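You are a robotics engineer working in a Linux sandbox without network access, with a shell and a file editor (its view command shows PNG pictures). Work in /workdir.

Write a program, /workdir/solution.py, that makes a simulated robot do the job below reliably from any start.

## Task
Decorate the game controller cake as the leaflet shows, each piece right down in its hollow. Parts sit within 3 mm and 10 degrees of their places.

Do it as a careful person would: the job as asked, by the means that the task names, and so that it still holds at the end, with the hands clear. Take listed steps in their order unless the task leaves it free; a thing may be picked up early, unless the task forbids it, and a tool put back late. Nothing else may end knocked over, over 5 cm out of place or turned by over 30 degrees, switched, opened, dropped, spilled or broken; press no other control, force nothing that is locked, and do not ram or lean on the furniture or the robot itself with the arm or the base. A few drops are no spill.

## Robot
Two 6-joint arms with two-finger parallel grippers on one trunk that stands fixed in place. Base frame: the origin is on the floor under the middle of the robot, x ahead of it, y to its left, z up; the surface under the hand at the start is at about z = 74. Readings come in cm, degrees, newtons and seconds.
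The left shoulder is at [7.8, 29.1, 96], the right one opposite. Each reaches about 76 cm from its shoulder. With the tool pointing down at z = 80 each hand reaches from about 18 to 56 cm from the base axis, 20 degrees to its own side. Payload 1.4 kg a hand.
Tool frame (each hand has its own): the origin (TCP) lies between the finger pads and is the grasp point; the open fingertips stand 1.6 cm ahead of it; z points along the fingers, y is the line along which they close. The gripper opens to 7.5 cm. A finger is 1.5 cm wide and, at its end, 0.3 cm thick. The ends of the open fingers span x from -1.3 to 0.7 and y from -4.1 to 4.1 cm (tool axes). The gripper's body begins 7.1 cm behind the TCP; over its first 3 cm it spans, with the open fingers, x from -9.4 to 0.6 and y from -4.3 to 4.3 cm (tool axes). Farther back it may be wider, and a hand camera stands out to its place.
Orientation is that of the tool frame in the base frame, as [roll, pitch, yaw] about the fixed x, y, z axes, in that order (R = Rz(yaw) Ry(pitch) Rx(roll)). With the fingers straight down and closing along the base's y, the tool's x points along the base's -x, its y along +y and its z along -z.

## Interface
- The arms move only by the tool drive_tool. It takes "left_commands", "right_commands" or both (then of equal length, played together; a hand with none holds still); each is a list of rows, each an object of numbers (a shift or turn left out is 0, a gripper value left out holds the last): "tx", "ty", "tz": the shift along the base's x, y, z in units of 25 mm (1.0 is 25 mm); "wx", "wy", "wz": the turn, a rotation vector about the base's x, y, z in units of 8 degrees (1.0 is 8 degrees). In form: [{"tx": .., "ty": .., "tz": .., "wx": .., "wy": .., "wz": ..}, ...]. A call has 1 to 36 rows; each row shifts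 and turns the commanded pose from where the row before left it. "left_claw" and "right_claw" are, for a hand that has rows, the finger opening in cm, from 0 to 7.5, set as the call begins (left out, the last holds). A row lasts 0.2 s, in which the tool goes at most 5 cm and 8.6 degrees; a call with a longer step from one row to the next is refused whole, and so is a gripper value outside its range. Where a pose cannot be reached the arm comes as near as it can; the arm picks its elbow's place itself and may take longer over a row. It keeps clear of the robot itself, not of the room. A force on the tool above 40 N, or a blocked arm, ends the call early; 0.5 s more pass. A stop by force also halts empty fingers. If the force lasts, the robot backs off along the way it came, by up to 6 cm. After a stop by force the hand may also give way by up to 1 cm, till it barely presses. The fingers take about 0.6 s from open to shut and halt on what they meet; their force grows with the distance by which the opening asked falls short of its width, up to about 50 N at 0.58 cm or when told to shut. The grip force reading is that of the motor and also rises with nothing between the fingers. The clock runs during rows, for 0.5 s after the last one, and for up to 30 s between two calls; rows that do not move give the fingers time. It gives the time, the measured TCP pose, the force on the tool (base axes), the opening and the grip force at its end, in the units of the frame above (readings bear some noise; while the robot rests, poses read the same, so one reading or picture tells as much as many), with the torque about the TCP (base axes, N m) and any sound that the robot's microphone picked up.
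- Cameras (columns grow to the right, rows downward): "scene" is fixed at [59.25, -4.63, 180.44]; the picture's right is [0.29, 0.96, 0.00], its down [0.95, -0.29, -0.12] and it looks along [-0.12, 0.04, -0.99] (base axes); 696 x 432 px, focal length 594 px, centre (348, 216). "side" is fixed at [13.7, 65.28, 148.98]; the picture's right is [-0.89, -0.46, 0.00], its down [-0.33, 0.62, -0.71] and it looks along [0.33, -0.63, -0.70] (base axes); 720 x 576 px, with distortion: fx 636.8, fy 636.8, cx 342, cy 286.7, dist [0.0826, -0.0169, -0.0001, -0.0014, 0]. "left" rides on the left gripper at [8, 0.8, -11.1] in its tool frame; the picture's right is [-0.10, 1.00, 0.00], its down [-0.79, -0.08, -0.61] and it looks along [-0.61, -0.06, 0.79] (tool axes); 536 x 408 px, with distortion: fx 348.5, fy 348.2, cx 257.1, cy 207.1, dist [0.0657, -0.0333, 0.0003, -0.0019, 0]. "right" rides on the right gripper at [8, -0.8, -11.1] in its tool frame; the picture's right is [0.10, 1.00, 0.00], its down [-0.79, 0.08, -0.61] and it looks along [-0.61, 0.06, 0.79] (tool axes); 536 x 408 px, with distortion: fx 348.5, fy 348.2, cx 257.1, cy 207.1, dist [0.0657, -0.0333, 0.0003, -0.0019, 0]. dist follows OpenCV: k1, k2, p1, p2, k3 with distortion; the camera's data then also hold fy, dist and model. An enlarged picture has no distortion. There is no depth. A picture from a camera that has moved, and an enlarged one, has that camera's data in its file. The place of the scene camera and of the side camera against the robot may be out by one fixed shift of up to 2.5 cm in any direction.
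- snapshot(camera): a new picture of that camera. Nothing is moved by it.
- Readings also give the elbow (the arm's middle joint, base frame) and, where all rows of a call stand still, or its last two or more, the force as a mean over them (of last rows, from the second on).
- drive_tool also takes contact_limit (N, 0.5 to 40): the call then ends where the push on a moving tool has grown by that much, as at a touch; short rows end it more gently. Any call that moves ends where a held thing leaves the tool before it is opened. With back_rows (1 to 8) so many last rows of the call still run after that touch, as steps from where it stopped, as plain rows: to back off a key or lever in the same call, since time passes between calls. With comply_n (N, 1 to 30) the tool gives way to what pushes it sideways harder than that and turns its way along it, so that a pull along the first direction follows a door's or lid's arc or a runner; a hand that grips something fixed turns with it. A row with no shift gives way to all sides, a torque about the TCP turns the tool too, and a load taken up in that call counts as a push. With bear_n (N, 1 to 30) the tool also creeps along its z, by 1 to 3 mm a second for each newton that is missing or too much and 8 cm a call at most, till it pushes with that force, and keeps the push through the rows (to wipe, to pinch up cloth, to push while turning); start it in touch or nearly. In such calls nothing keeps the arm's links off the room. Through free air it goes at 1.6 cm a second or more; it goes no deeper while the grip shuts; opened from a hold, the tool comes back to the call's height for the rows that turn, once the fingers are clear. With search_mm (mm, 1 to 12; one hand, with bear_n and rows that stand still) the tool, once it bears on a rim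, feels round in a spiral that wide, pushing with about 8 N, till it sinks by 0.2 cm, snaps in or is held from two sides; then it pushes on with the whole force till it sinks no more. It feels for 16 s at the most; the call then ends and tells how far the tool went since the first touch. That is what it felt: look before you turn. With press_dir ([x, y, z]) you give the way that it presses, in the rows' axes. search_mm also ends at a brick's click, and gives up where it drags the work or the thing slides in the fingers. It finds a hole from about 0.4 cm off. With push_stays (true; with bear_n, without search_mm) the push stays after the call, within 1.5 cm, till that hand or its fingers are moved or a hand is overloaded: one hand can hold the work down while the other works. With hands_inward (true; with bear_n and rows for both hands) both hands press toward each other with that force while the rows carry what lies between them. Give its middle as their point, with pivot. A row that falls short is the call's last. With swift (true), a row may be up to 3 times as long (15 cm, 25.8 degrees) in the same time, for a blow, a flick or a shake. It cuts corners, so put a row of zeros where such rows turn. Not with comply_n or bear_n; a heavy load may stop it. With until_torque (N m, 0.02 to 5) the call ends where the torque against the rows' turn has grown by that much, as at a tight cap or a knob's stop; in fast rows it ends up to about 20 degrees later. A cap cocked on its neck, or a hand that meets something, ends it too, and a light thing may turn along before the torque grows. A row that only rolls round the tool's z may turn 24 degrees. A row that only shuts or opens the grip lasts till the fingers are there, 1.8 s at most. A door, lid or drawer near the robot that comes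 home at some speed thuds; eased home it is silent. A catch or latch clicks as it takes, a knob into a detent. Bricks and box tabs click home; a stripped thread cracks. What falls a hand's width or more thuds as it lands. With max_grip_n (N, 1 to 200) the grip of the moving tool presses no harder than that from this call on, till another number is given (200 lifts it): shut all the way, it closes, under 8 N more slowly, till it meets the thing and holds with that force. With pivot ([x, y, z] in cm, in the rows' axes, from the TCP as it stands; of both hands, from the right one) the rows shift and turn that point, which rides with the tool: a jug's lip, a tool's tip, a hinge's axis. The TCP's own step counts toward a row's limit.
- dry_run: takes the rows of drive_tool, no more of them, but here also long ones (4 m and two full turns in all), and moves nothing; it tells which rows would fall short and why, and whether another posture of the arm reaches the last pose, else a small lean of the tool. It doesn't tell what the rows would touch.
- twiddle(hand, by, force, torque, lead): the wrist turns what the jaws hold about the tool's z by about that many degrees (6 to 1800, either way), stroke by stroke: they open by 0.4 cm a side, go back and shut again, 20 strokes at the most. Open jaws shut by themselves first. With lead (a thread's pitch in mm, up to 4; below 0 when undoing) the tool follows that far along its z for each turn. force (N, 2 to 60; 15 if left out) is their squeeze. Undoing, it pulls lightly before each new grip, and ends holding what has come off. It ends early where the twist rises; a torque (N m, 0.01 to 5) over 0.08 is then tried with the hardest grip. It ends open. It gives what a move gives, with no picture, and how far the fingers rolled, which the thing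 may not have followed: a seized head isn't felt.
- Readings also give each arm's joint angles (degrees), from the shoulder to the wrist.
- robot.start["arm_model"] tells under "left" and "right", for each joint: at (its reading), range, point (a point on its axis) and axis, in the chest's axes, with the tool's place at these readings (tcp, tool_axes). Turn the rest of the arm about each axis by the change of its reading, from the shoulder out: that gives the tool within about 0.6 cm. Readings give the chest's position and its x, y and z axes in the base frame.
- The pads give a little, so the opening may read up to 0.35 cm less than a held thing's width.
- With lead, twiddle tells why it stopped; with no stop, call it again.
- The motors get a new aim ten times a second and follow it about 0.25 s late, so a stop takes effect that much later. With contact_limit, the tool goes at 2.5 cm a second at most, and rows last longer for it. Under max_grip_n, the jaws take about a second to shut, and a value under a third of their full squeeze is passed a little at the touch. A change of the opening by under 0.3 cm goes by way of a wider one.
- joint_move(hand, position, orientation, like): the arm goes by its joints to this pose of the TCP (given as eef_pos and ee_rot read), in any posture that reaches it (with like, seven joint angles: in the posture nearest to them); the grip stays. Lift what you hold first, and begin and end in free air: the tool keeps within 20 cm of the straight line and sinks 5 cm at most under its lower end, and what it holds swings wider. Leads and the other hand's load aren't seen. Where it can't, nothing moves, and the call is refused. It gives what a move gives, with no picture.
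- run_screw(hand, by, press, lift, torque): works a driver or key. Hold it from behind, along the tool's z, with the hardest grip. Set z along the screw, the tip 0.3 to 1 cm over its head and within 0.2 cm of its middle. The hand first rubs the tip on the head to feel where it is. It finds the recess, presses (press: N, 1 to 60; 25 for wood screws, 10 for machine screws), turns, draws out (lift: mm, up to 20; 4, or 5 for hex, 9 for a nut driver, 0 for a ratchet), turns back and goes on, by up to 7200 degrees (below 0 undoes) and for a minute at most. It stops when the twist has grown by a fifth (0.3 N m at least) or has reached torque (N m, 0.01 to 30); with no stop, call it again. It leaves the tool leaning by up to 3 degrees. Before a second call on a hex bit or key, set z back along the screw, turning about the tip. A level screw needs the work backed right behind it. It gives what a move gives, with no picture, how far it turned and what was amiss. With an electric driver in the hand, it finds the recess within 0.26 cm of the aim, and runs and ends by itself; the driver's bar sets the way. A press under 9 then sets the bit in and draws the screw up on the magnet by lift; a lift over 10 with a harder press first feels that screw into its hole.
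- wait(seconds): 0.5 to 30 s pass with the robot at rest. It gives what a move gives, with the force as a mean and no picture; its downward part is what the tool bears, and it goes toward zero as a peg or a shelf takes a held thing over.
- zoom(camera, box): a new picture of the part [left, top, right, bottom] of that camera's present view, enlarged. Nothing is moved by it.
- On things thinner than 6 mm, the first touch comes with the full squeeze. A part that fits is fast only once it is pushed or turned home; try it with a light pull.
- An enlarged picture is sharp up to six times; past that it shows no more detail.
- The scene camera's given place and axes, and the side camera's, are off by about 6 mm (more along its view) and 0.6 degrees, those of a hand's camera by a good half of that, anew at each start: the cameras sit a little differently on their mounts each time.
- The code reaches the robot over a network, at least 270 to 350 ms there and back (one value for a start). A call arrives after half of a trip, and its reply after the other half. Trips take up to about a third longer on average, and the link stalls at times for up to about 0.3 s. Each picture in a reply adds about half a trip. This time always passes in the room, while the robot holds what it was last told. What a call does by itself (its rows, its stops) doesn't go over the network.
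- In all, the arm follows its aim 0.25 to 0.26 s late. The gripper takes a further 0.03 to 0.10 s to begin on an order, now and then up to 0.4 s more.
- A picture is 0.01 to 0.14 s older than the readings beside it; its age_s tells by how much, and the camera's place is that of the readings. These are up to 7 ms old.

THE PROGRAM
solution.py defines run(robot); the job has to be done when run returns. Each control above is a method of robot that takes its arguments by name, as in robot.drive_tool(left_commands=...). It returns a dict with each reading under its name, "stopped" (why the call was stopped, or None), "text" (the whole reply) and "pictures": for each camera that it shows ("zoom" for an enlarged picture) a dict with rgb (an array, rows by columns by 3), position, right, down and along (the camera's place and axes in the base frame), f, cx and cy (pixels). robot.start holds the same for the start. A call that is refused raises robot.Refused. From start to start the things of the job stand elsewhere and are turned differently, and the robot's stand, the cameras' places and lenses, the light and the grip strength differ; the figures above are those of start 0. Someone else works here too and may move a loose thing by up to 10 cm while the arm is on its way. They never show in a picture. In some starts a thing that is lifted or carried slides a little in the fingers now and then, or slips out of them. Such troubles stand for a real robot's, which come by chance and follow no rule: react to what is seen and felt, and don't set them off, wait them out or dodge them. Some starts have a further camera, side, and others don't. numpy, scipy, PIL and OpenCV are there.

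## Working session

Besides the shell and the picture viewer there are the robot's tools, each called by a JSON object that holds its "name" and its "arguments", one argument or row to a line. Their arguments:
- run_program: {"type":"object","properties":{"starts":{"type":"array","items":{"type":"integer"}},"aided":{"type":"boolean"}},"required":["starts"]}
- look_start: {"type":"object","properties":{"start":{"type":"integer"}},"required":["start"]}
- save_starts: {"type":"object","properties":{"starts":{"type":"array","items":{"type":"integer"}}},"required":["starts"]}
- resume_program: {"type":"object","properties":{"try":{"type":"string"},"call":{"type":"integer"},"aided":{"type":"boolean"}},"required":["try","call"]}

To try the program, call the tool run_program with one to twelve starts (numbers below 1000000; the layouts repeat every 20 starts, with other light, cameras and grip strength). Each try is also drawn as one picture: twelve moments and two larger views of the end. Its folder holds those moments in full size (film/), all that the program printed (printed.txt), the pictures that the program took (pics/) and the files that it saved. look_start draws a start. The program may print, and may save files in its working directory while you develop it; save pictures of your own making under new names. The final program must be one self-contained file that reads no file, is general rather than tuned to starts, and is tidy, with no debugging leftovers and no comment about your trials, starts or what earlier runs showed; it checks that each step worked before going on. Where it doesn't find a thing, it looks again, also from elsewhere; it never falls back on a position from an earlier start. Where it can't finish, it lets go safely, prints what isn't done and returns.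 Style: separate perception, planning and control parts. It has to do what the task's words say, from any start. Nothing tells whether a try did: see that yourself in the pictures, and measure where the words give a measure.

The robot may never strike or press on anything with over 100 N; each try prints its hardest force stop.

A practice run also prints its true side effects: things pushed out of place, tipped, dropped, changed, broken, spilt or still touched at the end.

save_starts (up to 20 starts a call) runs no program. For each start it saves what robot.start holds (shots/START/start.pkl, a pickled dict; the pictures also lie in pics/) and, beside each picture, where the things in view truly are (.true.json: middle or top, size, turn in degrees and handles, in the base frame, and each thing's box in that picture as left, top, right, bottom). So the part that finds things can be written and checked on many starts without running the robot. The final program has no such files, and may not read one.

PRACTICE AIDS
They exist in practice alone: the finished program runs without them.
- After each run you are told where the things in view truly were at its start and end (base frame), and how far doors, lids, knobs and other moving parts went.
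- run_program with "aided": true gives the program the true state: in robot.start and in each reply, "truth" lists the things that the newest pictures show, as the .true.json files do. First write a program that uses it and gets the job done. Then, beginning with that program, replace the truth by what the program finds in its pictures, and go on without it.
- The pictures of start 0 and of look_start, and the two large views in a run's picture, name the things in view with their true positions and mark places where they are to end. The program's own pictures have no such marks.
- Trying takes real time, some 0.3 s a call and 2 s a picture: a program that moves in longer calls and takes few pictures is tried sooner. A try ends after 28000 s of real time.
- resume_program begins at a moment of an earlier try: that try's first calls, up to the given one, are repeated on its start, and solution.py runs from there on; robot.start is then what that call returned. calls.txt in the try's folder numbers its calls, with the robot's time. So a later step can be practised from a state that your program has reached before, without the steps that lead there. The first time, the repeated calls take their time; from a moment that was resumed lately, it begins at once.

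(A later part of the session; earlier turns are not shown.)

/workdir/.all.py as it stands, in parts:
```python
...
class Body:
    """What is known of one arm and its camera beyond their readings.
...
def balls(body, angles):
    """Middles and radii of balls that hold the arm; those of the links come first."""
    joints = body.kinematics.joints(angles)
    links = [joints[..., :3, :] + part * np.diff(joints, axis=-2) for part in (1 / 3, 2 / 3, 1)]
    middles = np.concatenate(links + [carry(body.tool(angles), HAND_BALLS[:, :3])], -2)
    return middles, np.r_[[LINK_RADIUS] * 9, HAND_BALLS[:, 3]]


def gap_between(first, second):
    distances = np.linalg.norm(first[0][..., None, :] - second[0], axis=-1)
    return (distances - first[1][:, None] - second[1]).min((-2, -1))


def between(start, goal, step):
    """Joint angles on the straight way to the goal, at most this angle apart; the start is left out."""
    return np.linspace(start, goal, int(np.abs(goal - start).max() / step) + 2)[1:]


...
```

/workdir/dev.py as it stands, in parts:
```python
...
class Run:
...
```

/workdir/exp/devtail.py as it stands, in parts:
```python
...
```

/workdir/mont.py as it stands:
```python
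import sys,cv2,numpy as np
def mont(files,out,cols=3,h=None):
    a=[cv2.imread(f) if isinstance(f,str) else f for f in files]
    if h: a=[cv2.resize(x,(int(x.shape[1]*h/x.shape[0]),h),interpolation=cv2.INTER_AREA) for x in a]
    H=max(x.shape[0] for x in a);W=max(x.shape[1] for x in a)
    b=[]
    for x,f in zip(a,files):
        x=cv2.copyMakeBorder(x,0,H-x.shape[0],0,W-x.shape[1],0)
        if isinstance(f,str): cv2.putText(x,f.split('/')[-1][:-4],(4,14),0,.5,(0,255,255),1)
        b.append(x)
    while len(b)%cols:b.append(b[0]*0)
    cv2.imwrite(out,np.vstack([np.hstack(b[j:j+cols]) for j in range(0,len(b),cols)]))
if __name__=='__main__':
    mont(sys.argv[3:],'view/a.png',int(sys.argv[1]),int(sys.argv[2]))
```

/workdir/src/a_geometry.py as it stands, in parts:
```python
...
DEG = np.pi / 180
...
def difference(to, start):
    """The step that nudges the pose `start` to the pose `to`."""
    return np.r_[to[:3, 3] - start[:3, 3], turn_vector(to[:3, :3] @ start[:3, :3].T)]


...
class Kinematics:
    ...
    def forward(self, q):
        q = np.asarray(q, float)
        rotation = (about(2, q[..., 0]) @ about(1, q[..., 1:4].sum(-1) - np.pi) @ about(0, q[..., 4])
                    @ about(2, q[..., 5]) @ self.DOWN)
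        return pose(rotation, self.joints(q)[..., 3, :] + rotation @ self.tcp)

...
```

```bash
np.set_printoptions(precision=2,suppress=True,linewidth=200)
EVENTS=[]; COUNT=[0]; MOVES=[]; JOB=[None]; T0=time.time(); CALLS=[0]; LAST=[None]; TRUTH={}; LOG=open('log.txt','w')
def snap_scene(sc): return dict(cake=sc.cake.copy(),pieces=[(p.name,p.pose.copy(),p.sure) for p in sc.pieces])
def vinfo(v): return dict(n=v.n,pose=v.pose.copy(),tool=v.tool.copy(),focal=v.focal,centre=v.centre,opening=v.opening,tint=v.tint,other=v.other_arm,posture=v.posture,side=v.side)
def sinfo(s): return dict(view=vinfo(s.view),hidden=np.packbits(s.hidden),doubt=s.doubt,depth_doubt=s.depth_doubt,floor=s.floor)
_print=print
def P(*a): _print(f'[{COUNT[0]}|{CALLS[0]}]',*a,file=LOG,flush=True)
def print(*a):
    P('!!!',*a); ex=sys.exc_info()[1]
    if ex is not None and not isinstance(ex,Setback): traceback.print_exc(file=LOG); _print('EXC',end=' ')
    _print(f'[{COUNT[0]}]',*[str(x)[:90] for x in a],flush=True)
def wrap(owner,name,after=None,before=None):
    f=getattr(owner,name) if owner else globals()[name]
    def g(*a,**k):
        c=before(*a,**k) if before else None
        r=f(*a,**k)
        if after: after(r,c,*a,**k)
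        return r
    setattr(owner,name,g) if owner else globals().__setitem__(name,g)
def caller(n=3): return sys._getframe(n).f_code.co_name
def a_call(r,c,arm,control,**k):
    CALLS[0]+=1; LAST[0]=r
    if r.get('stopped'): P('STOPPED',r['stopped'])
    for l in r['text'].split('\n'):
        if 'sound' in l.lower() or 'thud' in l.lower(): P('SOUND',l[:150])
    if r.get('truth') and control=='zoom': TRUTH[COUNT[0]+1]=r['truth']
    if control=='joint_move': P('joint_move',arm.side)
wrap(Arm,'call',a_call)
def a_look(v,c,arm,*a,**k): COUNT[0]+=1; v.n=COUNT[0]; v.side=arm.side; EVENTS.append(('look',vinfo(v)))
wrap(Arm,'look',a_look)
wrap(Arm,'follow',lambda r,c,arm,corners,*a,**k: MOVES.append(dict(side=arm.side,start=c[0],corners=np.array(corners),end=arm.angles,sag=c[1],band=c[2],n=COUNT[0],by=caller(),force=LAST[0].get(arm.side+'_wrist_force'))),lambda arm,*a,**k:(arm.angles,arm.sag.copy(),arm.band.copy()))
def dsc(f): return f"{f.place[:3,3]} tilt {angle_between(f.place[:3,2],EZ)/DEG:.0f} s{np.round(f.supports,2)}"
DOME=[]
wrap(None,'dome_evidence',lambda r,c,*a:DOME.append(r))
def a_loc(r,c,scene,thing,views,near,reach):
    f,clear=r
    P('locate',thing.name,dsc(f),'clear' if clear else 'UNCLEAR','el',[int(np.arcsin(-unit(near-v.pose[:3,3])[2])/DEG) for v in views],np.round(DOME,1) if DOME else ''); EVENTS.append(('locate',dict(name=thing.name,views=[vinfo(v) for v in views],near=near,reach=reach,place=f.place,scene=snap_scene(scene),index=scene.pieces.index(thing) if thing in scene.pieces else None)))
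wrap(None,'locate',a_loc,lambda *a:DOME.clear())
def domes(thing,f,sights): return np.round([dome_evidence(s,shifted(f.place,d)) for s,d in zip(sights,f.drifts)],1) if thing.shape is BUTTON else ''
def a_refit(f,c,thing,start,sights,firm,reach,axis):
    d=difference(f.place,start); P(' ',caller(),d[:3],np.round(d[3:]/DEG,1),'s',np.round(f.supports,2),f.seen,domes(thing,f,sights)); EVENTS.append(('refit',dict(name=thing.name,start=start,sights=[sinfo(s) for s in sights],firm=firm,reach=reach,axis=axis,place=f.place,drifts=f.drifts,by=caller())))
wrap(None,'refit',a_refit)
def a_anchor(f,c,view,scene,guess,hidden,reach):
    EVENTS.append(('anchor',dict(view=vinfo(view),guess=guess,hidden=np.packbits(hidden),reach=reach,place=f.place,scene=snap_scene(scene),support=f.support)))
    if f.support<.7 or f.seen<40 or VERBOSE: P('    rims',view.side,difference(f.place,guess)[:3],f'{f.support:.2f}',f.seen)
wrap(None,'fit_rims',a_anchor)
def a_meas(cake,c,job,arm,hollow,cakes,reach):
    R=inverse(cake)@arm.tool@arm.hold; P('    over seat',R[:3,3]-hollow.seat()[:3,3],'tilt %.1f'%(np.arccos(min(1,abs(R[2,2])))/DEG),'yaw %.1f'%(wrapped(4*np.arctan2(R[1,0],R[0,0]))/4/DEG))
wrap(Decorator,'measure',a_meas)
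def resid(arm,goal,frame,tol,loose=(),**k):
    q=arm.angles+(arm.correction(goal,frame,tol,loose)*np.eye(6)[SHOULDER] if loose else 0); return difference(goal,arm.body.tool(q)@frame)[:3]
wrap(Arm,'trim',lambda r,c,arm,*a,**k:P('    trim',c,'->',resid(arm,*a,**k),r),resid)
wrap(Arm,'dip',lambda r,c,arm,goal,frame,tol,depth:(P('  dip %.2f'%depth,'sunk',difference(goal,arm.tool@frame)[:3],'F',LAST[0].get(arm.side+'_wrist_force')),RIM.__setitem__(0,(goal,frame))))
RIM=[None]
wrap(Arm,'wriggle',lambda r,c,arm,tool:P('  WRIGGLE sunk',difference(RIM[0][0],arm.tool@RIM[0][1])[:3]))
wrap(Arm,'slide',lambda r,c,arm,tool,*a,**k:P('  pressed',difference(tool,arm.tool)[:3]) if caller()=='put_down' and a else None)
wrap(Arm,'shut',lambda r,c,arm:P('  shut',arm.side,arm.opening,'lean %.0f'%(np.arcsin(-arm.tool[2,0])/DEG),'tips %.2f'%JOB[0].tips(arm)))
Decorator.tips=lambda job,arm:(lambda p:(p[:,2]-job.scene.ground()[cells(p)]).min())(carry(arm.tool,gripper_points(arm.opening,4)))
wrap(Handling,'choose_destination',lambda r,c,h,arm,m:P('dest',r[1][:3,3],'tilt %.0f'%(angle_between(r[1][:3,2],EZ)/DEG),'IN' if r[2] else 'LAYOVER','bend %.0f'%((r[0][2]-arm.kinematics.crank)/DEG),'lean %.0f'%(np.arcsin(-arm.body.tool(r[0])[2,0])/DEG)))
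_ft=fit_thing
def fit_thing(thing,start,sights,firm,reach=.4,prior=None,drifts=None):
    f=_ft(thing,start,sights,firm,reach,prior,drifts)
    if sys._getframe(1).f_code.co_name=='is_seated':
        d=difference(f.place,start); P('seated?',thing.name,d[:3],np.round(d[3:]/DEG,1),np.round(f.supports,2),f.seen,domes(thing,f,sights)); EVENTS.append(('refit',dict(name=thing.name,start=start,sights=[sinfo(s) for s in sights],firm=firm,reach=reach,axis=EZ,place=f.place,drifts=f.drifts,by='seated')))
    return f
wrap(Decorator,'__init__',lambda r,c,job,robot:JOB.__setitem__(0,job))
def b_fill(job,h):
    if h not in job.filled: P('=====',h.piece,'t %.0f cpu %.0f sim %.0f'%(time.time()-T0,time.process_time(),LAST[0].get('time',0))); dump()
wrap(Decorator,'fill',None,b_fill)
wrap(Lookout,'search',lambda r,c,job,name,near,looks:P('search ->',r and r.pose[:3,3]),lambda job,name,near,looks:P('SEARCH',name,near))
wrap(Lookout,'follow_cake',lambda r,c,job:P('FOLLOW CAKE',difference(job.scene.cake,c)),lambda job:job.scene.cake.copy())
wrap(Lookout,'face',lambda r,c,job,arm,*a:None if r else P('NO VIEW',arm.side))
wrap(Body,'fit_mount',lambda r,c,body,view:P('mount %.2f'%r))
def a_survey(views,c,job):
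    sc=job.scene; P('cake',sc.cake[:3,3],'%.1f'%np.degrees(np.arctan2(sc.cake[1,0],sc.cake[0,0])),len(sc.boards),len(sc.holders))
    EVENTS.append(('scene',dict(cake=sc.cake,boards=[b.pose for b in sc.boards],holders=[b.pose for b in sc.holders],open=np.packbits(sc.open),bounds=np.float16(sc.bounds-sc.table),views=[vinfo(v) for v in views],
      bodies={a.side:(a.body.mount,a.body.tint,a.body.errors) for a in job.arms})))
wrap(Lookout,'survey',a_survey)
def dump():
    st={k:(v if k!='pictures' else {c:{a:b for a,b in p.items() if a!='rgb'} for c,p in v.items()}) for k,v in JOB[0].arms[0].robot.start.items()}
    pickle.dump(dict(events=EVENTS,moves=MOVES,start=st,truth=TRUTH),open('ev.pkl','wb'))
_run=run
def run(robot):
    cv2.setNumThreads(1)
    try: _run(robot)
    except Exception: traceback.print_exc(file=sys.stdout); traceback.print_exc(file=LOG)
    finally:
        P('end t %.0f cpu %.0f'%(time.time()-T0,time.process_time())); dump(); LOG.close()
EOF
./build.sh dev && python -m pyflakes solution.py 2>/dev/null | head; OMP_NUM_THREADS=1 python t15.py
```

```text
2307 solution.py
data/s29 holders 1 | cro [ 0.3 -0.4 -0. ] tilt 0/0 s0.97 m1.00 dy-1 | pin [-0.2 -0.2 -0. ] tilt 90/90 s0.86 m0.00 t0.7
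data/s24 holders 1 | pin [ 0.3 -0.1  0. ] tilt 89/90 s0.89 m0.00 t0.7
data/s33 holders 1 | gre [-0.4  0.1 -0.1] tilt 0/0 s0.80 m0.00 t0.6
data/s35 holders 1 | gre [ 0.3 -0.1  0.1] tilt 0/0 s0.74 m0.00 t0.6
data/s37 holders 1 t0.6
data/s39 holders 1 | pin [ 0.3 -0.  -0.1] tilt 0/0 s0.83 m0.00 | ora [ 0.1 -0.1 -0. ] tilt 90/90 s0.85 m0.00 t0.6
data/s20 holders 1 | pin [-0.  -0.   0.2] tilt 90/90 s0.88 m0.00 | gre [-0.1  0.2 -0.1] tilt 0/0 s0.79 m0.00 t0.4
data/s25 holders 1 | gre [0.2 0.4 0. ] tilt 0/0 s0.84 m0.00 | ora [ 0.5  0.4 -0.1] tilt 0/0 s0.87 m0.00 t0.4
```

{"name": "run_program", "arguments": {
  "starts": [7,10,9,18],
  "aided": true
}}

```text
start 7: the program ran to its end; ended at 1023 s after 473 calls; force stops 0; side effects: none; picture: runs/020_start7/film.png
truly, at the start (base frame, cm): controller cake middle [52.8, 1.2, 77.0], turned -91.0 degrees; pink sugar button middle [49.5, -22.5, 75.9], turned 71.0 degrees; green sugar button middle [36.5, -1.0, 75.0], turned 53.0 degrees; yellow sugar button middle [63.7, -29.3, 75.0], turned -141.0 degrees; orange sugar button middle [56.1, -39.2, 75.0], turned 67.0 degrees; sugar cross middle [43.5, 38.2, 75.9], turned -98.0 degrees; sugar bar middle [38.0, 2.7, 74.9], turned -180.0 degrees; chocolate thumb stick middle [51.5, 31.5, 77.4], turned -60.0 degrees; sugar bar middle [59.0, 22.9, 75.9], turned 34.0 degrees; chocolate thumb stick middle [64.4, 29.7, 76.4], turned -139.0 degrees; red sugar button middle [46.5, -30.5, 75.9], turned 90.0 degrees; button board middle [51.5, -26.5, 74.5], turned -90.0 degrees; stick board middle [52.9, 30.4, 75.4], turned -86.0 degrees
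truly, at the end (base frame, cm): controller cake middle [52.8, 1.2, 77.0], turned -91.0 degrees; pink sugar button middle [57.7, -7.7, 80.3], turned 90.0 degrees; green sugar button middle [55.1, -10.2, 80.3], turned 32.0 degrees; yellow sugar button middle [52.6, -7.5, 80.4], turned -131.0 degrees; orange sugar button middle [55.2, -5.2, 80.3], turned 104.0 degrees; sugar cross middle [55.4, 10.0, 80.3], turned -91.0 degrees; sugar bar middle [56.4, 3.1, 80.3], turned -91.0 degrees; chocolate thumb stick middle [50.5, 5.3, 80.4], turned -90.0 degrees; sugar bar middle [56.3, -0.9, 80.3], turned 89.0 degrees; chocolate thumb stick middle [50.5, -2.8, 80.4], turned 178.0 degrees; red sugar button middle [46.5, -30.5, 75.9], turned 90.0 degrees; button board middle [51.5, -26.5, 74.5], turned -90.0 degrees; stick board middle [52.9, 30.4, 75.4], turned -86.0 degrees
[163] All pieces are in place.

start 10: the program ran to its end; ended at 1059 s after 512 calls; force stops 0; side effects: none; picture: runs/020_start10/film.png
truly, at the start (base frame, cm): controller cake middle [51.7, 2.3, 77.0], turned -85.0 degrees; pink sugar button middle [37.3, -18.3, 75.0], turned -141.0 degrees; green sugar button middle [36.1, -23.1, 75.0], turned 118.0 degrees; yellow sugar button middle [63.6, -32.3, 75.0], turned 5.0 degrees; orange sugar button middle [36.4, -3.5, 75.0], turned -151.0 degrees; sugar cross middle [43.9, 32.9, 75.9], turned 80.0 degrees; sugar bar middle [54.2, 35.2, 75.9], turned 95.0 degrees; chocolate thumb stick middle [61.8, 37.8, 76.4], turned -74.0 degrees; sugar bar middle [37.0, 22.4, 74.9], turned -137.0 degrees; chocolate thumb stick middle [63.0, 26.1, 76.4], turned -34.0 degrees; red sugar button middle [46.5, -30.5, 75.9], turned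 90.0 degrees; button board middle [51.5, -26.5, 74.5], turned -90.0 degrees; stick board middle [51.5, 29.5, 75.4], turned -90.0 degrees
truly, at the end (base frame, cm): controller cake middle [51.7, 2.3, 77.0], turned -85.0 degrees; pink sugar button middle [57.4, -6.0, 80.3], turned -118.0 degrees; green sugar button middle [55.2, -8.7, 80.3], turned 118.0 degrees; yellow sugar button middle [52.5, -6.4, 80.4], turned 29.0 degrees; orange sugar button middle [54.7, -3.8, 80.3], turned -176.0 degrees; sugar cross middle [53.5, 11.2, 80.3], turned 95.0 degrees; sugar bar middle [55.2, 4.5, 80.3], turned 94.0 degrees; chocolate thumb stick middle [49.1, 6.1, 80.4], turned -128.0 degrees; sugar bar middle [55.6, 0.7, 80.3], turned -85.0 degrees; chocolate thumb stick middle [49.7, -1.9, 80.4], turned -70.0 degrees; red sugar button middle [46.5, -30.5, 75.9], turned 90.0 degrees; button board middle [51.5, -26.5, 74.5], turned -90.0 degrees; stick board middle [51.7, 29.6, 75.4], turned -90.0 degrees
[98] pink button: the pink button won't go into its hollow
[172] stick: the cake's hollows are not where they were
[184] All pieces are in place.

start 9: the program ran to its end; ended at 1412 s after 576 calls; force stops 0; side effects: none; picture: runs/020_start9/film.png
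truly, at the start (base frame, cm): controller cake middle [40.4, 13.5, 77.0], turned 172.0 degrees; pink sugar button middle [46.0, -5.7, 75.0], turned 5.0 degrees; green sugar button middle [52.2, -20.1, 75.9], turned -171.0 degrees; yellow sugar button middle [63.1, -23.5, 75.0], turned 86.0 degrees; orange sugar button middle [53.3, -23.8, 75.9], turned -111.0 degrees; sugar cross middle [63.7, 46.7, 74.9], turned -35.0 degrees; sugar bar middle [47.9, 47.7, 75.9], turned -47.0 degrees; chocolate thumb stick middle [56.7, 51.4, 76.4], turned -128.0 degrees; sugar bar middle [46.0, 29.9, 75.4], turned -56.0 degrees; chocolate thumb stick middle [34.7, 35.1, 76.4], turned -145.0 degrees; red sugar button middle [46.5, -20.5, 75.9], turned 90.0 degrees; stick board middle [51.5, 39.5, 75.4], turned -90.0 degrees; button board middle [51.5, -16.5, 74.5], turned -90.0 degrees
truly, at the end (base frame, cm): controller cake middle [40.4, 12.3, 77.0], turned 170.0 degrees; pink sugar button middle [30.9, 9.0, 80.3], turned 148.0 degrees; green sugar button middle [28.9, 11.9, 80.3], turned 74.0 degrees; yellow sugar button middle [31.7, 14.0, 80.4], turned 58.0 degrees; orange sugar button middle [33.9, 11.1, 80.3], turned 112.0 degrees; sugar cross middle [48.8, 8.5, 80.3], turned -99.0 degrees; sugar bar middle [37.8, 9.2, 80.3], turned -10.0 degrees; chocolate thumb stick middle [36.9, 15.3, 80.4], turned -163.0 degrees; sugar bar middle [41.7, 8.5, 80.3], turned -9.0 degrees; chocolate thumb stick middle [44.8, 14.0, 80.4], turned 87.0 degrees; red sugar button middle [46.5, -20.5, 75.9], turned 90.0 degrees; stick board middle [51.3, 39.5, 75.4], turned -89.0 degrees; button board middle [51.5, -16.5, 74.5], turned -90.0 degrees
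[108] pink button: the pink button sits otherwise in the fingers than was planned for
[114] pink button: joint_move was refused: it found no way there; nothing moved
[114] pink button: joint_move was refused: it found no way there; nothing moved
[136] stick: there is no clear way for the left arm
[136] stick: there is no clear way for the left arm
[140] stick: joint_move was refused: it found no way there; nothing moved
[142] stick: joint_move was refused: it found no way there; nothing moved
[163] stick: the cake's hollows are not where they were
[171] stick: the stick doesn't seem to sit right
[187] All pieces are in place.

start 18: the program ran to its end; ended at 857 s after 388 calls; force stops 0; side effects: none; picture: runs/020_start18/film.png
truly, at the start (base frame, cm): controller cake middle [52.4, 1.8, 77.0], turned -88.0 degrees; pink sugar button middle [58.5, -25.9, 75.9], turned -157.0 degrees; green sugar button middle [59.5, -19.6, 75.9], turned -130.0 degrees; yellow sugar button middle [37.8, 1.6, 75.0], turned 50.0 degrees; orange sugar button middle [53.3, -29.4, 75.9], turned -128.0 degrees; sugar cross middle [37.0, 33.1, 74.9], turned 91.0 degrees; sugar bar middle [56.2, 22.2, 75.9], turned -140.0 degrees; chocolate thumb stick middle [35.6, 10.7, 76.4], turned -139.0 degrees; sugar bar middle [37.6, 23.3, 74.9], turned -110.0 degrees; chocolate thumb stick middle [62.4, 29.3, 76.4], turned -2.0 degrees; red sugar button middle [46.5, -30.5, 75.9], turned 90.0 degrees; button board middle [51.5, -26.5, 74.5], turned -90.0 degrees; stick board middle [51.3, 29.6, 75.4], turned -88.0 degrees
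truly, at the end (base frame, cm): controller cake middle [52.4, 1.8, 77.0], turned -88.0 degrees; pink sugar button middle [57.7, -6.8, 80.3], turned -142.0 degrees; green sugar button middle [55.4, -9.4, 80.3], turned -114.0 degrees; yellow sugar button middle [52.8, -7.0, 80.4], turned 4.0 degrees; orange sugar button middle [55.2, -4.4, 80.3], turned -113.0 degrees; sugar cross middle [54.5, 10.7, 80.3], turned 93.0 degrees; sugar bar middle [56.1, -0.1, 80.3], turned -87.0 degrees; chocolate thumb stick middle [50.3, -2.3, 80.4], turned -144.0 degrees; sugar bar middle [56.0, 3.8, 80.3], turned -88.0 degrees; chocolate thumb stick middle [50.0, 5.7, 80.4], turned 165.0 degrees; red sugar button middle [46.5, -30.5, 75.9], turned 90.0 degrees; button board middle [51.5, -26.5, 74.5], turned -90.0 degrees; stick board middle [51.3, 29.6, 75.4], turned -88.0 degrees
[117] stick: joint_move was refused: it found no way there; nothing moved
[140] All pieces are in place.
```

```bash
cd /workdir && ls runs/020_start9 && awk '/===== pink/,/===== (green|yellow)/' runs/020_start9/log.txt | cut -c1-170 | head -70
```

```text
calls.txt
ev.pkl
film
film.png
log.txt
pics
printed.txt
solution.py
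[97|266] ===== pink button t 1239 cpu 97 sim 0
[98|269]   aim_at [-0.07  0.66  0.15] [0.9 0.  0.4] s [0.93] 160 [0.]
[99|271]   aim_at [ 0.12 -0.26  0.03] [-0.2 -0.1 -0.3] s [0.93] 155 [1.]
[99|274]     trim [-0.11  0.12  0.1 ] -> [-0.02 -0.02  0.01] 2
[99|275]   shut right 1.88 lean -0 tips 0.70
[100|277]   check_hold [-0.01  0.15 -0.01] [-0.2  0.1  0.4] s [0.92] 98 [1.]
[100|277] dest [37.75 -4.   75.08] tilt 90 LAYOVER bend 65 lean 0
[101|279]   check_hold [ 0.01  0.   -0.02] [-0.1  0.   0.1] s [0.93] 98 [1.]
[101|281]   pressed [-0.07 -0.02 -0.4 ]
[103|290] locate pink button [37.95 -4.05 75.12] tilt 90 s[0.87 0.87] clear el [62, 25] [0.7 0. ]
[104|293]   aim_at [0. 0. 0.] [0. 0. 0.] s [0.] 0 [0.]
[105|295]   aim_at [ 0.04 -0.05  0.07] [ 0.1 -0.1 -0.8] s [0.89] 156 [0.7]
[105|298]     trim [0.06 0.24 0.06] -> [0.08 0.   0.03] 2
[105|299]   shut right 1.88 lean 52 tips 0.35
[106|301]   check_hold [-0.1   0.    0.05] [ 0.   0.  -0.4] s [0.92] 96 [-1.]
[106|301] dest [30.52  9.23 80.69] tilt 0 IN bend 78 lean -38
[107|306]     rims right [-0.31  0.33  0.54] 0.53 182
[108|307]   measure [-0.04  0.05  0.14] [8.6 4.9 0. ] s [0.85 0.83] 97 [-1.  0.]
[108|307]     over seat [-0.42  0.33  3.01] tilt 9.9 yaw -40.1
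[108|307] !!! pink button: the pink button sits otherwise in the fingers than was planned for
[108|308] dest [26.75 -2.25 75.04] tilt 0 LAYOVER bend 74 lean -28
[109|311]   check_hold [-0.02 -0.01 -0.01] [ 0.   1.8 -0.1] s [0.78] 93 [-0.3]
[109|313]   pressed [-0.09 -0.13 -1.02]
[111|323] locate pink button [27.35 -2.37 75.07] tilt 0 s[0.87 0.86] clear el [62, 34] [1. 1.]
[112|327]   aim_at [ 0.08 -0.1   0.13] [0.4 0.3 0.1] s [0.94] 150 [0.5]
[113|329]   aim_at [-0.12 -0.06  0.09] [ 0.1  0.1 -0.5] s [0.94] 152 [0.9]
[113|330]     trim [ 0.09 -0.02 -0.03] -> [ 0.09 -0.02 -0.03] 0
[113|331]   shut left 1.9 lean 0 tips 0.96
[114|333]   check_hold [-0.03  0.06  0.13] [-0.6 -0.4  0.1] s [0.94] 89 [1.]
[114|333] dest [30.52  9.23 80.69] tilt 0 IN bend 99 lean -0
[114|336] !!! pink button: joint_move was refused: it found no way there; nothing moved
[114|337] dest [30.52  9.23 80.69] tilt 0 IN bend 105 lean -0
[114|339] !!! pink button: joint_move was refused: it found no way there; nothing moved
[114|340] dest [30.52  9.23 80.69] tilt 0 IN bend 91 lean -0
[114|342] joint_move right
[116|347]   measure [ 0.02 -0.01 -0.03] [-0.1 -0.3 -0. ] s [0.92 0.86] 92 [1. 0.]
[116|347]     over seat [ 0.14 -0.1   3.43] tilt 0.3 yaw 29.8
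[118|350]   measure [ 0.   -0.   -0.02] [-0.5 -0.2  0. ] s [0.82 0.86] 85 [1. 0.]
[118|350]     over seat [-0.3   0.09  1.26] tilt 1.6 yaw 30.1
[118|351]     trim [-0.06 -0.05  0.  ] -> [ 0.02 -0.02 -0.05] 1
[118|352]   dip 0.61 sunk [ 0.11 -0.09  0.47] F [-1.7, 2.1, -0.4]
[120|358] seated? pink button [-0.06  0.07 -0.01] [-0.   0.1  0.4] [0.91 0.9 ] 104 [1. 1.]
[120|358] ===== green button t 1710 cpu 125 sim 0
```

View /workdir/runs/020_start9/film.png

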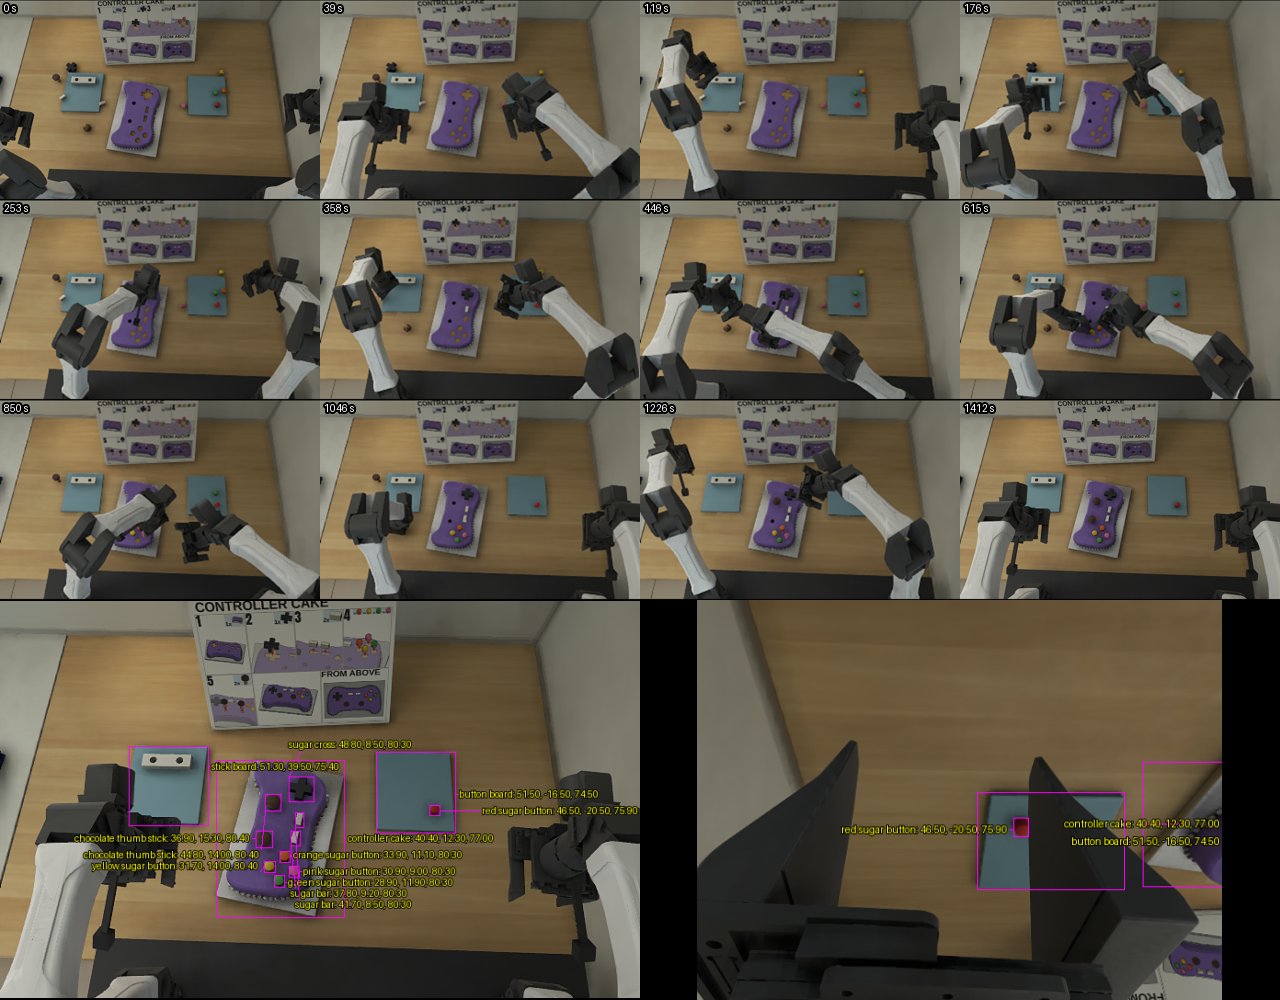

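```bash
cd /workdir && tail -qn1 runs/020_*/log.txt && cat > tr.py <<'EOF'
from dev import *
# tr.py run name : how the true pose of a thing changed from picture to picture (aided runs)
d=pickle.load(open(sys.argv[1]+'/ev.pkl','rb'))
for name in sys.argv[2:]:
    last=None
    for n,T in sorted(d['truth'].items()):
        cur=sorted((tuple(t['centre']),t.get('yaw'),t.get('tilt')) for t in T if name in t['name'])
        if cur and cur!=last: print(n,name,cur); last=cur
EOF
python tr.py runs/020_start9 controller "stick board"; awk '/===== stick/,/end t/' runs/020_start9/log.txt | cut -c1-150 | grep -v "trim\|over seat" | head -80
```

```text
[184|512] end t 2329 cpu 135
[140|387] end t 1712 cpu 116
[163|473] end t 2216 cpu 128
[187|572] end t 3127 cpu 205
1 controller [((40.4, 13.5, 77.0), 172.0, 0)]
148 controller [((40.4, 12.3, 77.0), 170.0, 0)]
1 stick board [((51.5, 39.5, 75.4), -90.0, 0)]
39 stick board [((51.3, 39.5, 75.4), -89.0, 0)]
[133|399] ===== stick t 1929 cpu 130 sim 0
[134|402]   aim_at [-0.03  0.04 -0.06] [0.2 0.  0.2] s [0.86] 151 
[135|404]   aim_at [ 0.13 -0.1  -0.09] [-0.2 -0.1  0.8] s [0.64] 224 
[135|408]   shut left 1.31 lean 52 tips 1.60
[136|410]   check_hold [-0.08  0.06  0.26] [1.  1.5 0.1] s [0.59] 138 
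[136|410] dest [35.75 46.5  75.67] tilt 89 LAYOVER bend 62 lean -37
[136|411] !!! stick: there is no clear way for the left arm
[136|412] dest [35.75 46.5  75.67] tilt 89 LAYOVER bend 62 lean -37
[136|412] !!! stick: there is no clear way for the left arm
[136|413] dest [35.75 46.5  75.67] tilt 89 LAYOVER bend 115 lean -37
[137|415]   check_hold [0.02 0.   0.07] [-1.3 -0.   0.7] s [0.68] 135 
[137|417]   pressed [ 0.15 -0.31 -0.58]
[139|426] locate stick [35.68 47.03 75.34] tilt 76 s[0.87 0.62] clear el [65, 24] 
[140|428] locate stick [35.67 47.05 75.37] tilt 76 s[0.87 0.63 0.8 ] clear el [65, 24, 47] 
[140|430] !!! stick: joint_move was refused: it found no way there; nothing moved
[140|433] joint_move left
[142|437] locate stick [35.6  47.18 75.31] tilt 76 s[0.85 0.68] clear el [58, 24] 
[142|439] !!! stick: joint_move was refused: it found no way there; nothing moved
[142|443] joint_move left
[144|447] locate stick [35.67 47.02 75.32] tilt 76 s[0.84 0.66] clear el [60, 24] 
[145|450]   aim_at [-0.04 -0.21  0.02] [-0.2 -0.1 -0. ] s [0.72] 195 
[146|452]   aim_at [-0.03  0.23  0.01] [-1.6 -0.1 -0.2] s [0.76] 223 
[146|456]   shut left 3.08 lean -30 tips 0.62
[147|458]   check_hold [-0.03  0.01  0.21] [ 0.8 -0.   0.4] s [0.74] 201 
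[147|458] dest [44.33 14.35 80.79] tilt 0 IN bend 120 lean 46
[147|461] joint_move left
[148|465]     rims left [-0.19 -1.18  0.13] 0.57 83
[149|466]   measure [-0.25  0.16  0.13] [-0.5 -1.3 -0. ] s [0.69 0.82] 183 
[150|468]     rims left [ 0.01 -0.03  0.04] 0.64 9
[151|469]   measure [-0.07  0.03  0.01] [ 0.  -0.4  0. ] s [0.68 0.64] 179 
[153|472]   measure [ 0.02 -0.01  0.02] [ 0.2  0.4 -0. ] s [0.65 0.66] 179 
[154|474]     rims left [-0.03 -0.11  0.  ] 0.72 28
[155|475]   measure [-0.01  0.01 -0.01] [-0.2 -0.2  0. ] s [0.69 0.6 ] 177 
[155|476]   dip 2.20 sunk [-0.16  0.08  1.88] F [-1.8, 2.0, 0.9]
[156|481]     rims left [ 0.03  0.05 -0.  ] 0.44 21
[157|482] seated? stick [0.07 0.04 0.1 ] [-0.4 -0.   0.4] [0.61 0.42] 155 
[157|482] ===== stick t 2555 cpu 186 sim 0
[158|486]   aim_at [-0.04  0.04  0.13] [-0.   0.1 -0.3] s [0.87] 208 
[159|488]   aim_at [-0.13  0.32  0.04] [-0.2  0.5 -0.1] s [0.83] 208 
[159|492]   shut left 3.09 lean 29 tips 3.63
[160|494]   check_hold [ 0.08 -0.05  0.05] [-1.9 -0.4 -0. ] s [0.77] 187 
[160|494] dest [36.44 15.65 80.79] tilt 0 IN bend 122 lean 30
[161|498]     rims left [-0.17 -0.93  0.21] 0.42 119
[162|499]     rims right [ 0.14 -0.56 -0.39] 0.30 150
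[163|503] FOLLOW CAKE [-0.08 -1.25  0.    0.    0.   -0.03]
[163|503] !!! stick: the cake's hollows are not where they were
[163|504] dest [36.46 14.52 80.79] tilt 0 IN bend 121 lean 30
[164|508]     rims left [0.01 0.1  0.05] 0.88 36
[165|509]   measure [-0.04  0.05  0.05] [-0.3 -0.7 -0.1] s [0.77 0.78] 195 
[166|511]     rims left [-0.08 -0.09  0.04] 0.73 17
[167|512]     rims right [-0.01  0.    0.  ] 0.76 16
[167|512]   measure [-0.07  0.07  0.07] [-0.1 -0.1 -0.1] s [0.73 0.7 ] 187 
[168|515]     rims left [-0.03 -0.03  0.01] 0.82 24
[169|516]     rims right [ 0.16 -0.14 -0.14] 0.46 32
[169|516]   measure [-0.22  0.23  0.19] [0.2 0.2 0. ] s [0.73 0.7 ] 181 
[169|519]   dip 2.20 sunk [-2.32  1.83  0.33] F [2.4, -1.5, 6.1]
[169|521]   WRIGGLE sunk [-1.23  0.87  0.47]
[170|526]     rims left [0. 0. 0.] 0.00 0
[171|527]     rims right [0. 0. 0.] 0.00 0
[171|527] seated? stick [0.03 0.   0.11] [-0.3  0.1 -0.1] [0.09 0.16] 157 
[171|527] !!! stick: the stick doesn't seem to sit right
[173|533] locate stick [37.41 13.77 81.72] tilt 40 s[0.82 0.39] clear el [52, 21] 
[174|535] locate stick [37.35 13.82 81.74] tilt 38 s[0.69 0.41 0.69] clear el [52, 20, 44] 
[175|538]   aim_at [-0.02 -0.14  0.01] [ 0.7  0.3 -0.6] s [0.75] 175 
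[176|540]   aim_at [0.01 0.07 0.1 ] [ 0.4  0.6 -0.1] s [0.71] 199 
[176|543]   shut left 3.09 lean -8 tips 2.53
[177|545]   check_hold [-0.08 -0.    0.08] [-0.4  1.2  0.9] s [0.79] 190 
[177|545] dest [36.46 14.52 80.79] tilt 0 IN bend 122 lean 32
[178|548]     rims left [-0.02  0.03  0.04] 0.86 32
[179|549]   measure [-0.02  0.02  0.04] [-0.5 -0.9 -0.1] s [0.61 0.74] 194 
[180|551]     rims left [-0.   -0.03  0.01] 0.83 25
[181|552]     rims right [ 0.09 -0.14 -0.17] 0.49 28
[181|552]   measure [-0.13  0.06  0.14] [-0.3 -0.8 -0.1] s [0.59 0.64] 183 
[182|556]     rims left [-0.   -0.01  0.01] 0.82 30
[183|557]     rims right [-0.11  0.13  0.17] 0.74 27
[183|557]   measure [ 0.13 -0.06 -0.13] [0.5 0.9 0.1] s [0.61 0.64] 191 
[183|558]   dip 2.20 sunk [-0.11  0.04  1.87] F [-1.7, 1.3, 3.0]
[184|562]     rims left [0. 0. 0.] 0.00 0
[185|563]     rims right [0. 0. 0.] 0.00 0
[185|563] seated? stick [ 0.08 -0.03  0.03] [-0.5  0.4 -0. ] [0.8  0.48] 150 
```

```bash
cd /workdir && cat > mv.py <<'EOF'
from dev import *
# mv.py run... : long moves that ended far off
for run in sys.argv[1:]:
    d=pickle.load(open(run+'/ev.pkl','rb')); K={h:Body(h,d['start']).kinematics for h in('left','right')}
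    M=d['moves']; print(run,len(M))
    for i,m in enumerate(M):
        miss=(m['end']-m['corners'][-1])/DEG
        if np.abs(miss).max()>1.5 and m['by'] not in('dip',):
            k=K[m['side']]
            print(m['n'],m['side'][0],m['by'],len(m['corners']),'from',np.round(m['start']/DEG).astype(int),'to',np.round(m['corners'][-1]/DEG).astype(int),'miss',np.round(miss,1),np.round(difference(k.forward(m['end']),k.forward(m['corners'][-1]))[:3],1),m['force'])
print(K['left'].low/DEG,K['left'].high/DEG,K['left'].crank/DEG,K['left'].base,K['left'].lengths,K['left'].tcp)
EOF
python mv.py runs/020_*; sed -n 455,466p runs/020_start9/calls.txt | cut -c1-260
```

```text
runs/020_start10 269
16 l swing 1 from [  5 -15 117  73   0   0] to [15 52 54 65  6 68] miss [ 0.1  1.5 -1.2 -0.1  0.1 -0. ] [ 0.3  0.2 -0.7] [6.7, 2.1, -0.1]
runs/020_start18 200
117 l swing 1 from [-19  36  68  43 -21 -28] to [  5 -15 117  73   0   0] miss [-16.2  34.8 -33.2 -21.1 -14.4 -19.4] [ 23.  -12.4  -0.4] [8.4, -1.4, 1.5]
117 r swing 1 from [54 45 68 47 -3 -3] to [31 50 59 51  7 21] miss [ 22.8  -5.3   9.2  -4.1  -9.9 -24.1] [-14.3  12.7   0.1] [2.8, 3.6, 0.1]
117 l swing 1 from [-11  20  84  52 -14 -19] to [-19  17  96  39 -28 -40] miss [  7.7  40.8 -76.2  29.5   1.    3.3] [16.4  2.6  4.8] [-7.1, 1.6, -0.7]
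runs/020_start7 255
15 r swing 1 from [ 35  15 107  16  -1  -2] to [29 39 60 57 12 32] miss [ 0.2  0.5 -1.6  0.2 -0.2 -0.4] [0.4 0.4 0.5] [3.7, 1.6, 2.6]
70 l swing 3 from [-31  54  58  39  16  29] to [ -1  48  74  35 -30 -47] miss [ 0.2 -1.   1.8 -0.7  0.3 -0.1] [-0.4  0.2 -0. ] [-2.5, 1.0, -1.4]
116 r swing 1 from [ 45  25 105  22   2   3] to [23 46 69 37  2  5] miss [ 16.6 -15.6  28.2 -12.2   0.2  -1.5] [-13.9   8.6  -0.9] [-7.3, -6.2, -0.9]
runs/020_start9 297
37 l slide 3 from [12 65 41 45 24 41] to [12 68 45 38 24 41] miss [ 0.1 -1.1  2.3 -1.6 -0.  -0.1] [-0.2  0.1 -0.1] [-12.0, -1.9, -0.6]
80 r swing 1 from [63 56 51 69 -1 94] to [  7  61  45  48  -5 -11] miss [ 56.1  -4.9   6.7  20.8   3.6 105.1] [-29.4  37.    0.7] [-3.0, -5.9, -1.0]
114 r swing 1 from [ -5 -16 118  73   0   0] to [31 39 60 64 35 68] miss [-3.4 -5.8  6.1  1.1 -4.2 -7.8] [-0.6 -4.7  0.9] [-10.0, -4.1, -3.9]
114 r swing 1 from [28 33 66 65 31 60] to [ 32   8 106  32  23  35] miss [-4.4 -2.5 -0.3  5.5 -1.1 -4.7] [-0.1 -3.6  0.8] [-1.5, -0.1, 0.4]
114 r swing 1 from [ 28   5 106  38  22  30] to [ -5 -15 117  73   0   0] miss [-9.8  4.9 -4.5  2.6 -1.8  0.7] [ 0.3 -3.8  0.5] [0.0, -0.9, 0.2]
137 l slide 2 from [  7  35 130  13  36 -93] to [  7  39 129  10  36 -92] miss [-0.1 -0.3  0.2  0.1  1.9  0.7] [-0.2  0.3  0.6] [-1.1, 0.2, 2.4]
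138 l swing 3 from [ 27  25 109  47   7 -81] to [ 14  -2 150   0  32  44] miss [ 0.2 -0.7 -0.1  1.5 -0.2  0.4] [-0.3 -0.   0.1] [1.2, -0.4, -0.1]
140 l swing 1 from [ 25  25 102  57  21 104] to [ 48  51  64  94 -18  52] miss [-3.3 -4.5  7.  -7.4  6.6  8.5] [ 0.2 -0.6 -1.5] [-7.0, -7.8, -0.4]
140 l swing 1 from [ 45  47  70  87 -12  59] to [ 34  21 107  50   6  77] miss [-4.5  1.2  1.3 -0.5  6.6  8.6] [ 0.2 -0.8 -1.4] [2.9, 1.2, 0.2]
142 l swing 1 from [  6 -10 150  13  36  54] to [ 48  51  64  93 -18  52] miss [-2.4 -3.7  6.3 -6.8  3.9 -0.3] [-0.1 -0.7 -1.2] [-6.6, -6.8, -0.4]
142 l swing 4 from [ 46  47  70  87 -15  52] to [ 34  21 107  50   6  77] miss [-3.4  1.4  1.3 -2.1  4.5  0.3] [ 0.1 -0.7 -1.4] [4.0, 2.2, -1.3]
147 l rise 5 from [ 51  42  78  79 -28  38] to [ 51  39  67  94 -28  38] miss [-0.1  1.1  5.5 -6.3 -0.1  0.1] [ 0.1 -0.  -3.2] [0.8, 0.2, -3.3]
147 l swing 1 from [ 51  41  72  87 -28  38] to [-19  11 131  -8  -4   0] miss [ 1.3  2.9  2.4 -3.8  3.9 -2.2] [-0.   2.3 -2.5] [-1.2, 2.7, 0.5]
[-173.  -88.    2.  -88.  -88. -118.] [148. 118. 175.  88.  88. 118.] 13.765691814509806 [ 6.01 30.01 96.  ] [26.4  25.22  7.4 ] [ 4.4  -0.   16.63]
455 1144.8 s drive_tool
456 1147.7 s drive_tool
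457 1153.1 s drive_tool
458 1153.4 s zoom
459 1156.3 s drive_tool
460 1162.6 s drive_tool
461 1163.7 s joint_move
462 1165.8 s drive_tool
463 1167.7 s drive_tool
464 1172.0 s drive_tool
465 1172.4 s zoom
466 1173.2 s zoom
```

```bash
cd /workdir && cat > mv2.py <<'EOF'
from dev import *
for run,ns in (('runs/020_start18',[117]),('runs/020_start7',[116]),('runs/020_start9',[80,114])):
    R=Run(run); M=R.moves; at={}
    for m in M:
        o='left' if m['side']=='right' else 'right'
        if m['n'] in ns and m['by'] in('swing','rise'):
            b=R.B[m['side']]; pts=[m['start']]+list(m['corners']); path=np.vstack([m['start']]+[between(a,c,1.2*DEG) for a,c in zip(pts,pts[1:])])
            g=gap_between(balls(b,path),balls(R.B[o],at[o]))
            print(run[-3:],m['n'],m['side'],m['by'],np.round(m['start']/DEG).astype(int).tolist(),np.round(m['corners'][-1]/DEG).astype(int).tolist(),'end',np.round(m['end']/DEG).astype(int).tolist(),'other',np.round(at[o]/DEG).astype(int).tolist(),'gap start %.1f min %.1f end %.1f'%(g[0],g.min(),gap_between(balls(b,m['end']),balls(R.B[o],at[o]))))
        at[m['side']]=m['end']
EOF
python mv2.py; python - <<'EOF'
import pickle
L=pickle.load(open('/workdir/data/s29/log.pkl','rb'))
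print([e[2]['text'] for e in L[1:] if e[0]=='drive_tool'][3]); print([k for k in L[2][2]])
EOF
```

```text
t18 117 left swing [-19, 36, 68, 43, -21, -28] [5, -15, 117, 73, 0, 0] end [-11, 20, 84, 52, -14, -19] other [54, 45, 68, 47, -3, -3] gap start 3.9 min 2.3 end 2.6
t18 117 right swing [54, 45, 68, 47, -3, -3] [31, 50, 59, 51, 7, 21] end [54, 45, 68, 47, -3, -3] other [-11, 20, 84, 52, -14, -19] gap start 2.6 min 1.8 end 2.6
t18 117 right swing [29, 49, 59, 49, 4, 18] [31, 50, 59, 51, 7, 21] end [31, 51, 58, 51, 7, 21] other [-11, 20, 84, 52, -14, -19] gap start 10.7 min 9.8 end 9.9
t18 117 left swing [-11, 20, 84, 52, -14, -19] [-19, 17, 96, 39, -28, -40] end [-11, 58, 20, 69, -27, -37] other [31, 51, 58, 51, 7, 21] gap start 9.9 min 3.3 end 8.4
t18 117 left swing [-18, 18, 95, 42, -27, -39] [-19, 17, 96, 39, -28, -40] end [-19, 16, 97, 39, -28, -40] other [31, 51, 58, 51, 7, 21] gap start 3.7 min 3.3 end 3.5
rt7 116 right swing [45, 25, 105, 22, 2, 3] [23, 46, 69, 37, 2, 5] end [39, 30, 97, 25, 2, 3] other [-20, 27, 81, 43, -25, -37] gap start 4.7 min 1.9 end 2.4
rt7 116 right swing [22, 43, 71, 34, 2, 4] [23, 46, 69, 37, 2, 5] end [22, 45, 69, 38, 2, 5] other [-20, 27, 81, 43, -25, -37] gap start 8.7 min 8.3 end 8.6
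rt7 116 left swing [-19, 27, 82, 43, -25, -37] [-25, 33, 71, 47, -25, -36] end [-25, 34, 70, 47, -25, -36] other [22, 45, 69, 38, 2, 5] gap start 8.8 min 3.7 end 3.6
rt9 80 right rise [63, 56, 54, 65, -1, 94] [63, 56, 52, 68, -1, 94] end [63, 56, 53, 68, -1, 94] other [8, 2, 112, 53, -35, -62] gap start 3.8 min 3.3 end 3.5
rt9 80 right rise [63, 56, 52, 68, -1, 94] [63, 56, 52, 69, -1, 94] end [63, 56, 51, 69, -1, 94] other [8, 2, 112, 53, -35, -62] gap start 3.5 min 3.3 end 3.3
rt9 80 right swing [63, 56, 51, 69, -1, 94] [7, 61, 45, 48, -5, -11] end [63, 56, 52, 69, -1, 94] other [8, 2, 112, 53, -35, -62] gap start 3.3 min 3.3 end 3.4
rt9 80 right swing [6, 60, 46, 49, -7, -5] [7, 61, 45, 48, -5, -11] end [7, 62, 44, 48, -5, -11] other [8, 2, 112, 53, -35, -62] gap start 42.4 min 41.6 end 41.9
rt9 114 left rise [-56, 42, 80, 59, -1, -7] [-56, 42, 80, 60, -1, -7] end [-56, 42, 79, 60, -1, -7] other [-5, -16, 118, 73, 0, 0] gap start 14.0 min 13.9 end 13.9
rt9 114 left swing [-56, 42, 79, 60, -1, -7] [-45, 22, 109, 50, 0, -58] end [-46, 22, 109, 50, 0, -57] other [-5, -16, 118, 73, 0, 0] gap start 13.9 min 13.9 end 25.0
rt9 114 right swing [-5, -16, 118, 73, 0, 0] [31, 39, 60, 64, 35, 68] end [28, 33, 66, 65, 31, 60] other [-46, 22, 109, 50, 0, -57] gap start 25.0 min 3.2 end 5.3
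rt9 114 left swing [-46, 22, 109, 50, 0, -57] [-46, 17, 115, 48, 0, -87] end [-46, 17, 115, 48, 0, -87] other [28, 33, 66, 65, 31, 60] gap start 5.3 min 5.3 end 6.9
rt9 114 right swing [28, 33, 66, 65, 31, 60] [32, 8, 106, 32, 23, 35] end [28, 5, 106, 38, 22, 30] other [-46, 17, 115, 48, 0, -87] gap start 6.9 min 3.3 end 6.5
rt9 114 right swing [28, 5, 106, 38, 22, 30] [-5, -15, 117, 73, 0, 0] end [-15, -10, 112, 76, -2, 1] other [-46, 17, 115, 48, 0, -87] gap start 6.5 min 6.5 end 30.0
rt9 114 right swing [-5, -14, 116, 74, -1, 0] [-5, -15, 117, 73, 0, 0] end [-4, -16, 118, 72, 1, 0] other [-46, 17, 115, 48, 0, -87] gap start 26.2 min 26.0 end 25.6
rt9 114 left swing [-46, 17, 115, 48, 0, -87] [-39, 27, 101, 53, -1, -4] end [-39, 27, 102, 53, -1, -4] other [-4, -16, 118, 72, 1, 0] gap start 25.7 min 25.7 end 25.9
rt9 114 right swing [-4, -16, 118, 72, 1, 0] [42, -9, 124, 41, 32, 56] end [43, -8, 124, 41, 32, 56] other [-39, 27, 102, 53, -1, -4] gap start 25.9 min 3.6 end 3.4Traceback (most recent call last):
  File "<stdin>", line 3, in <module>
KeyError: 'text'
```

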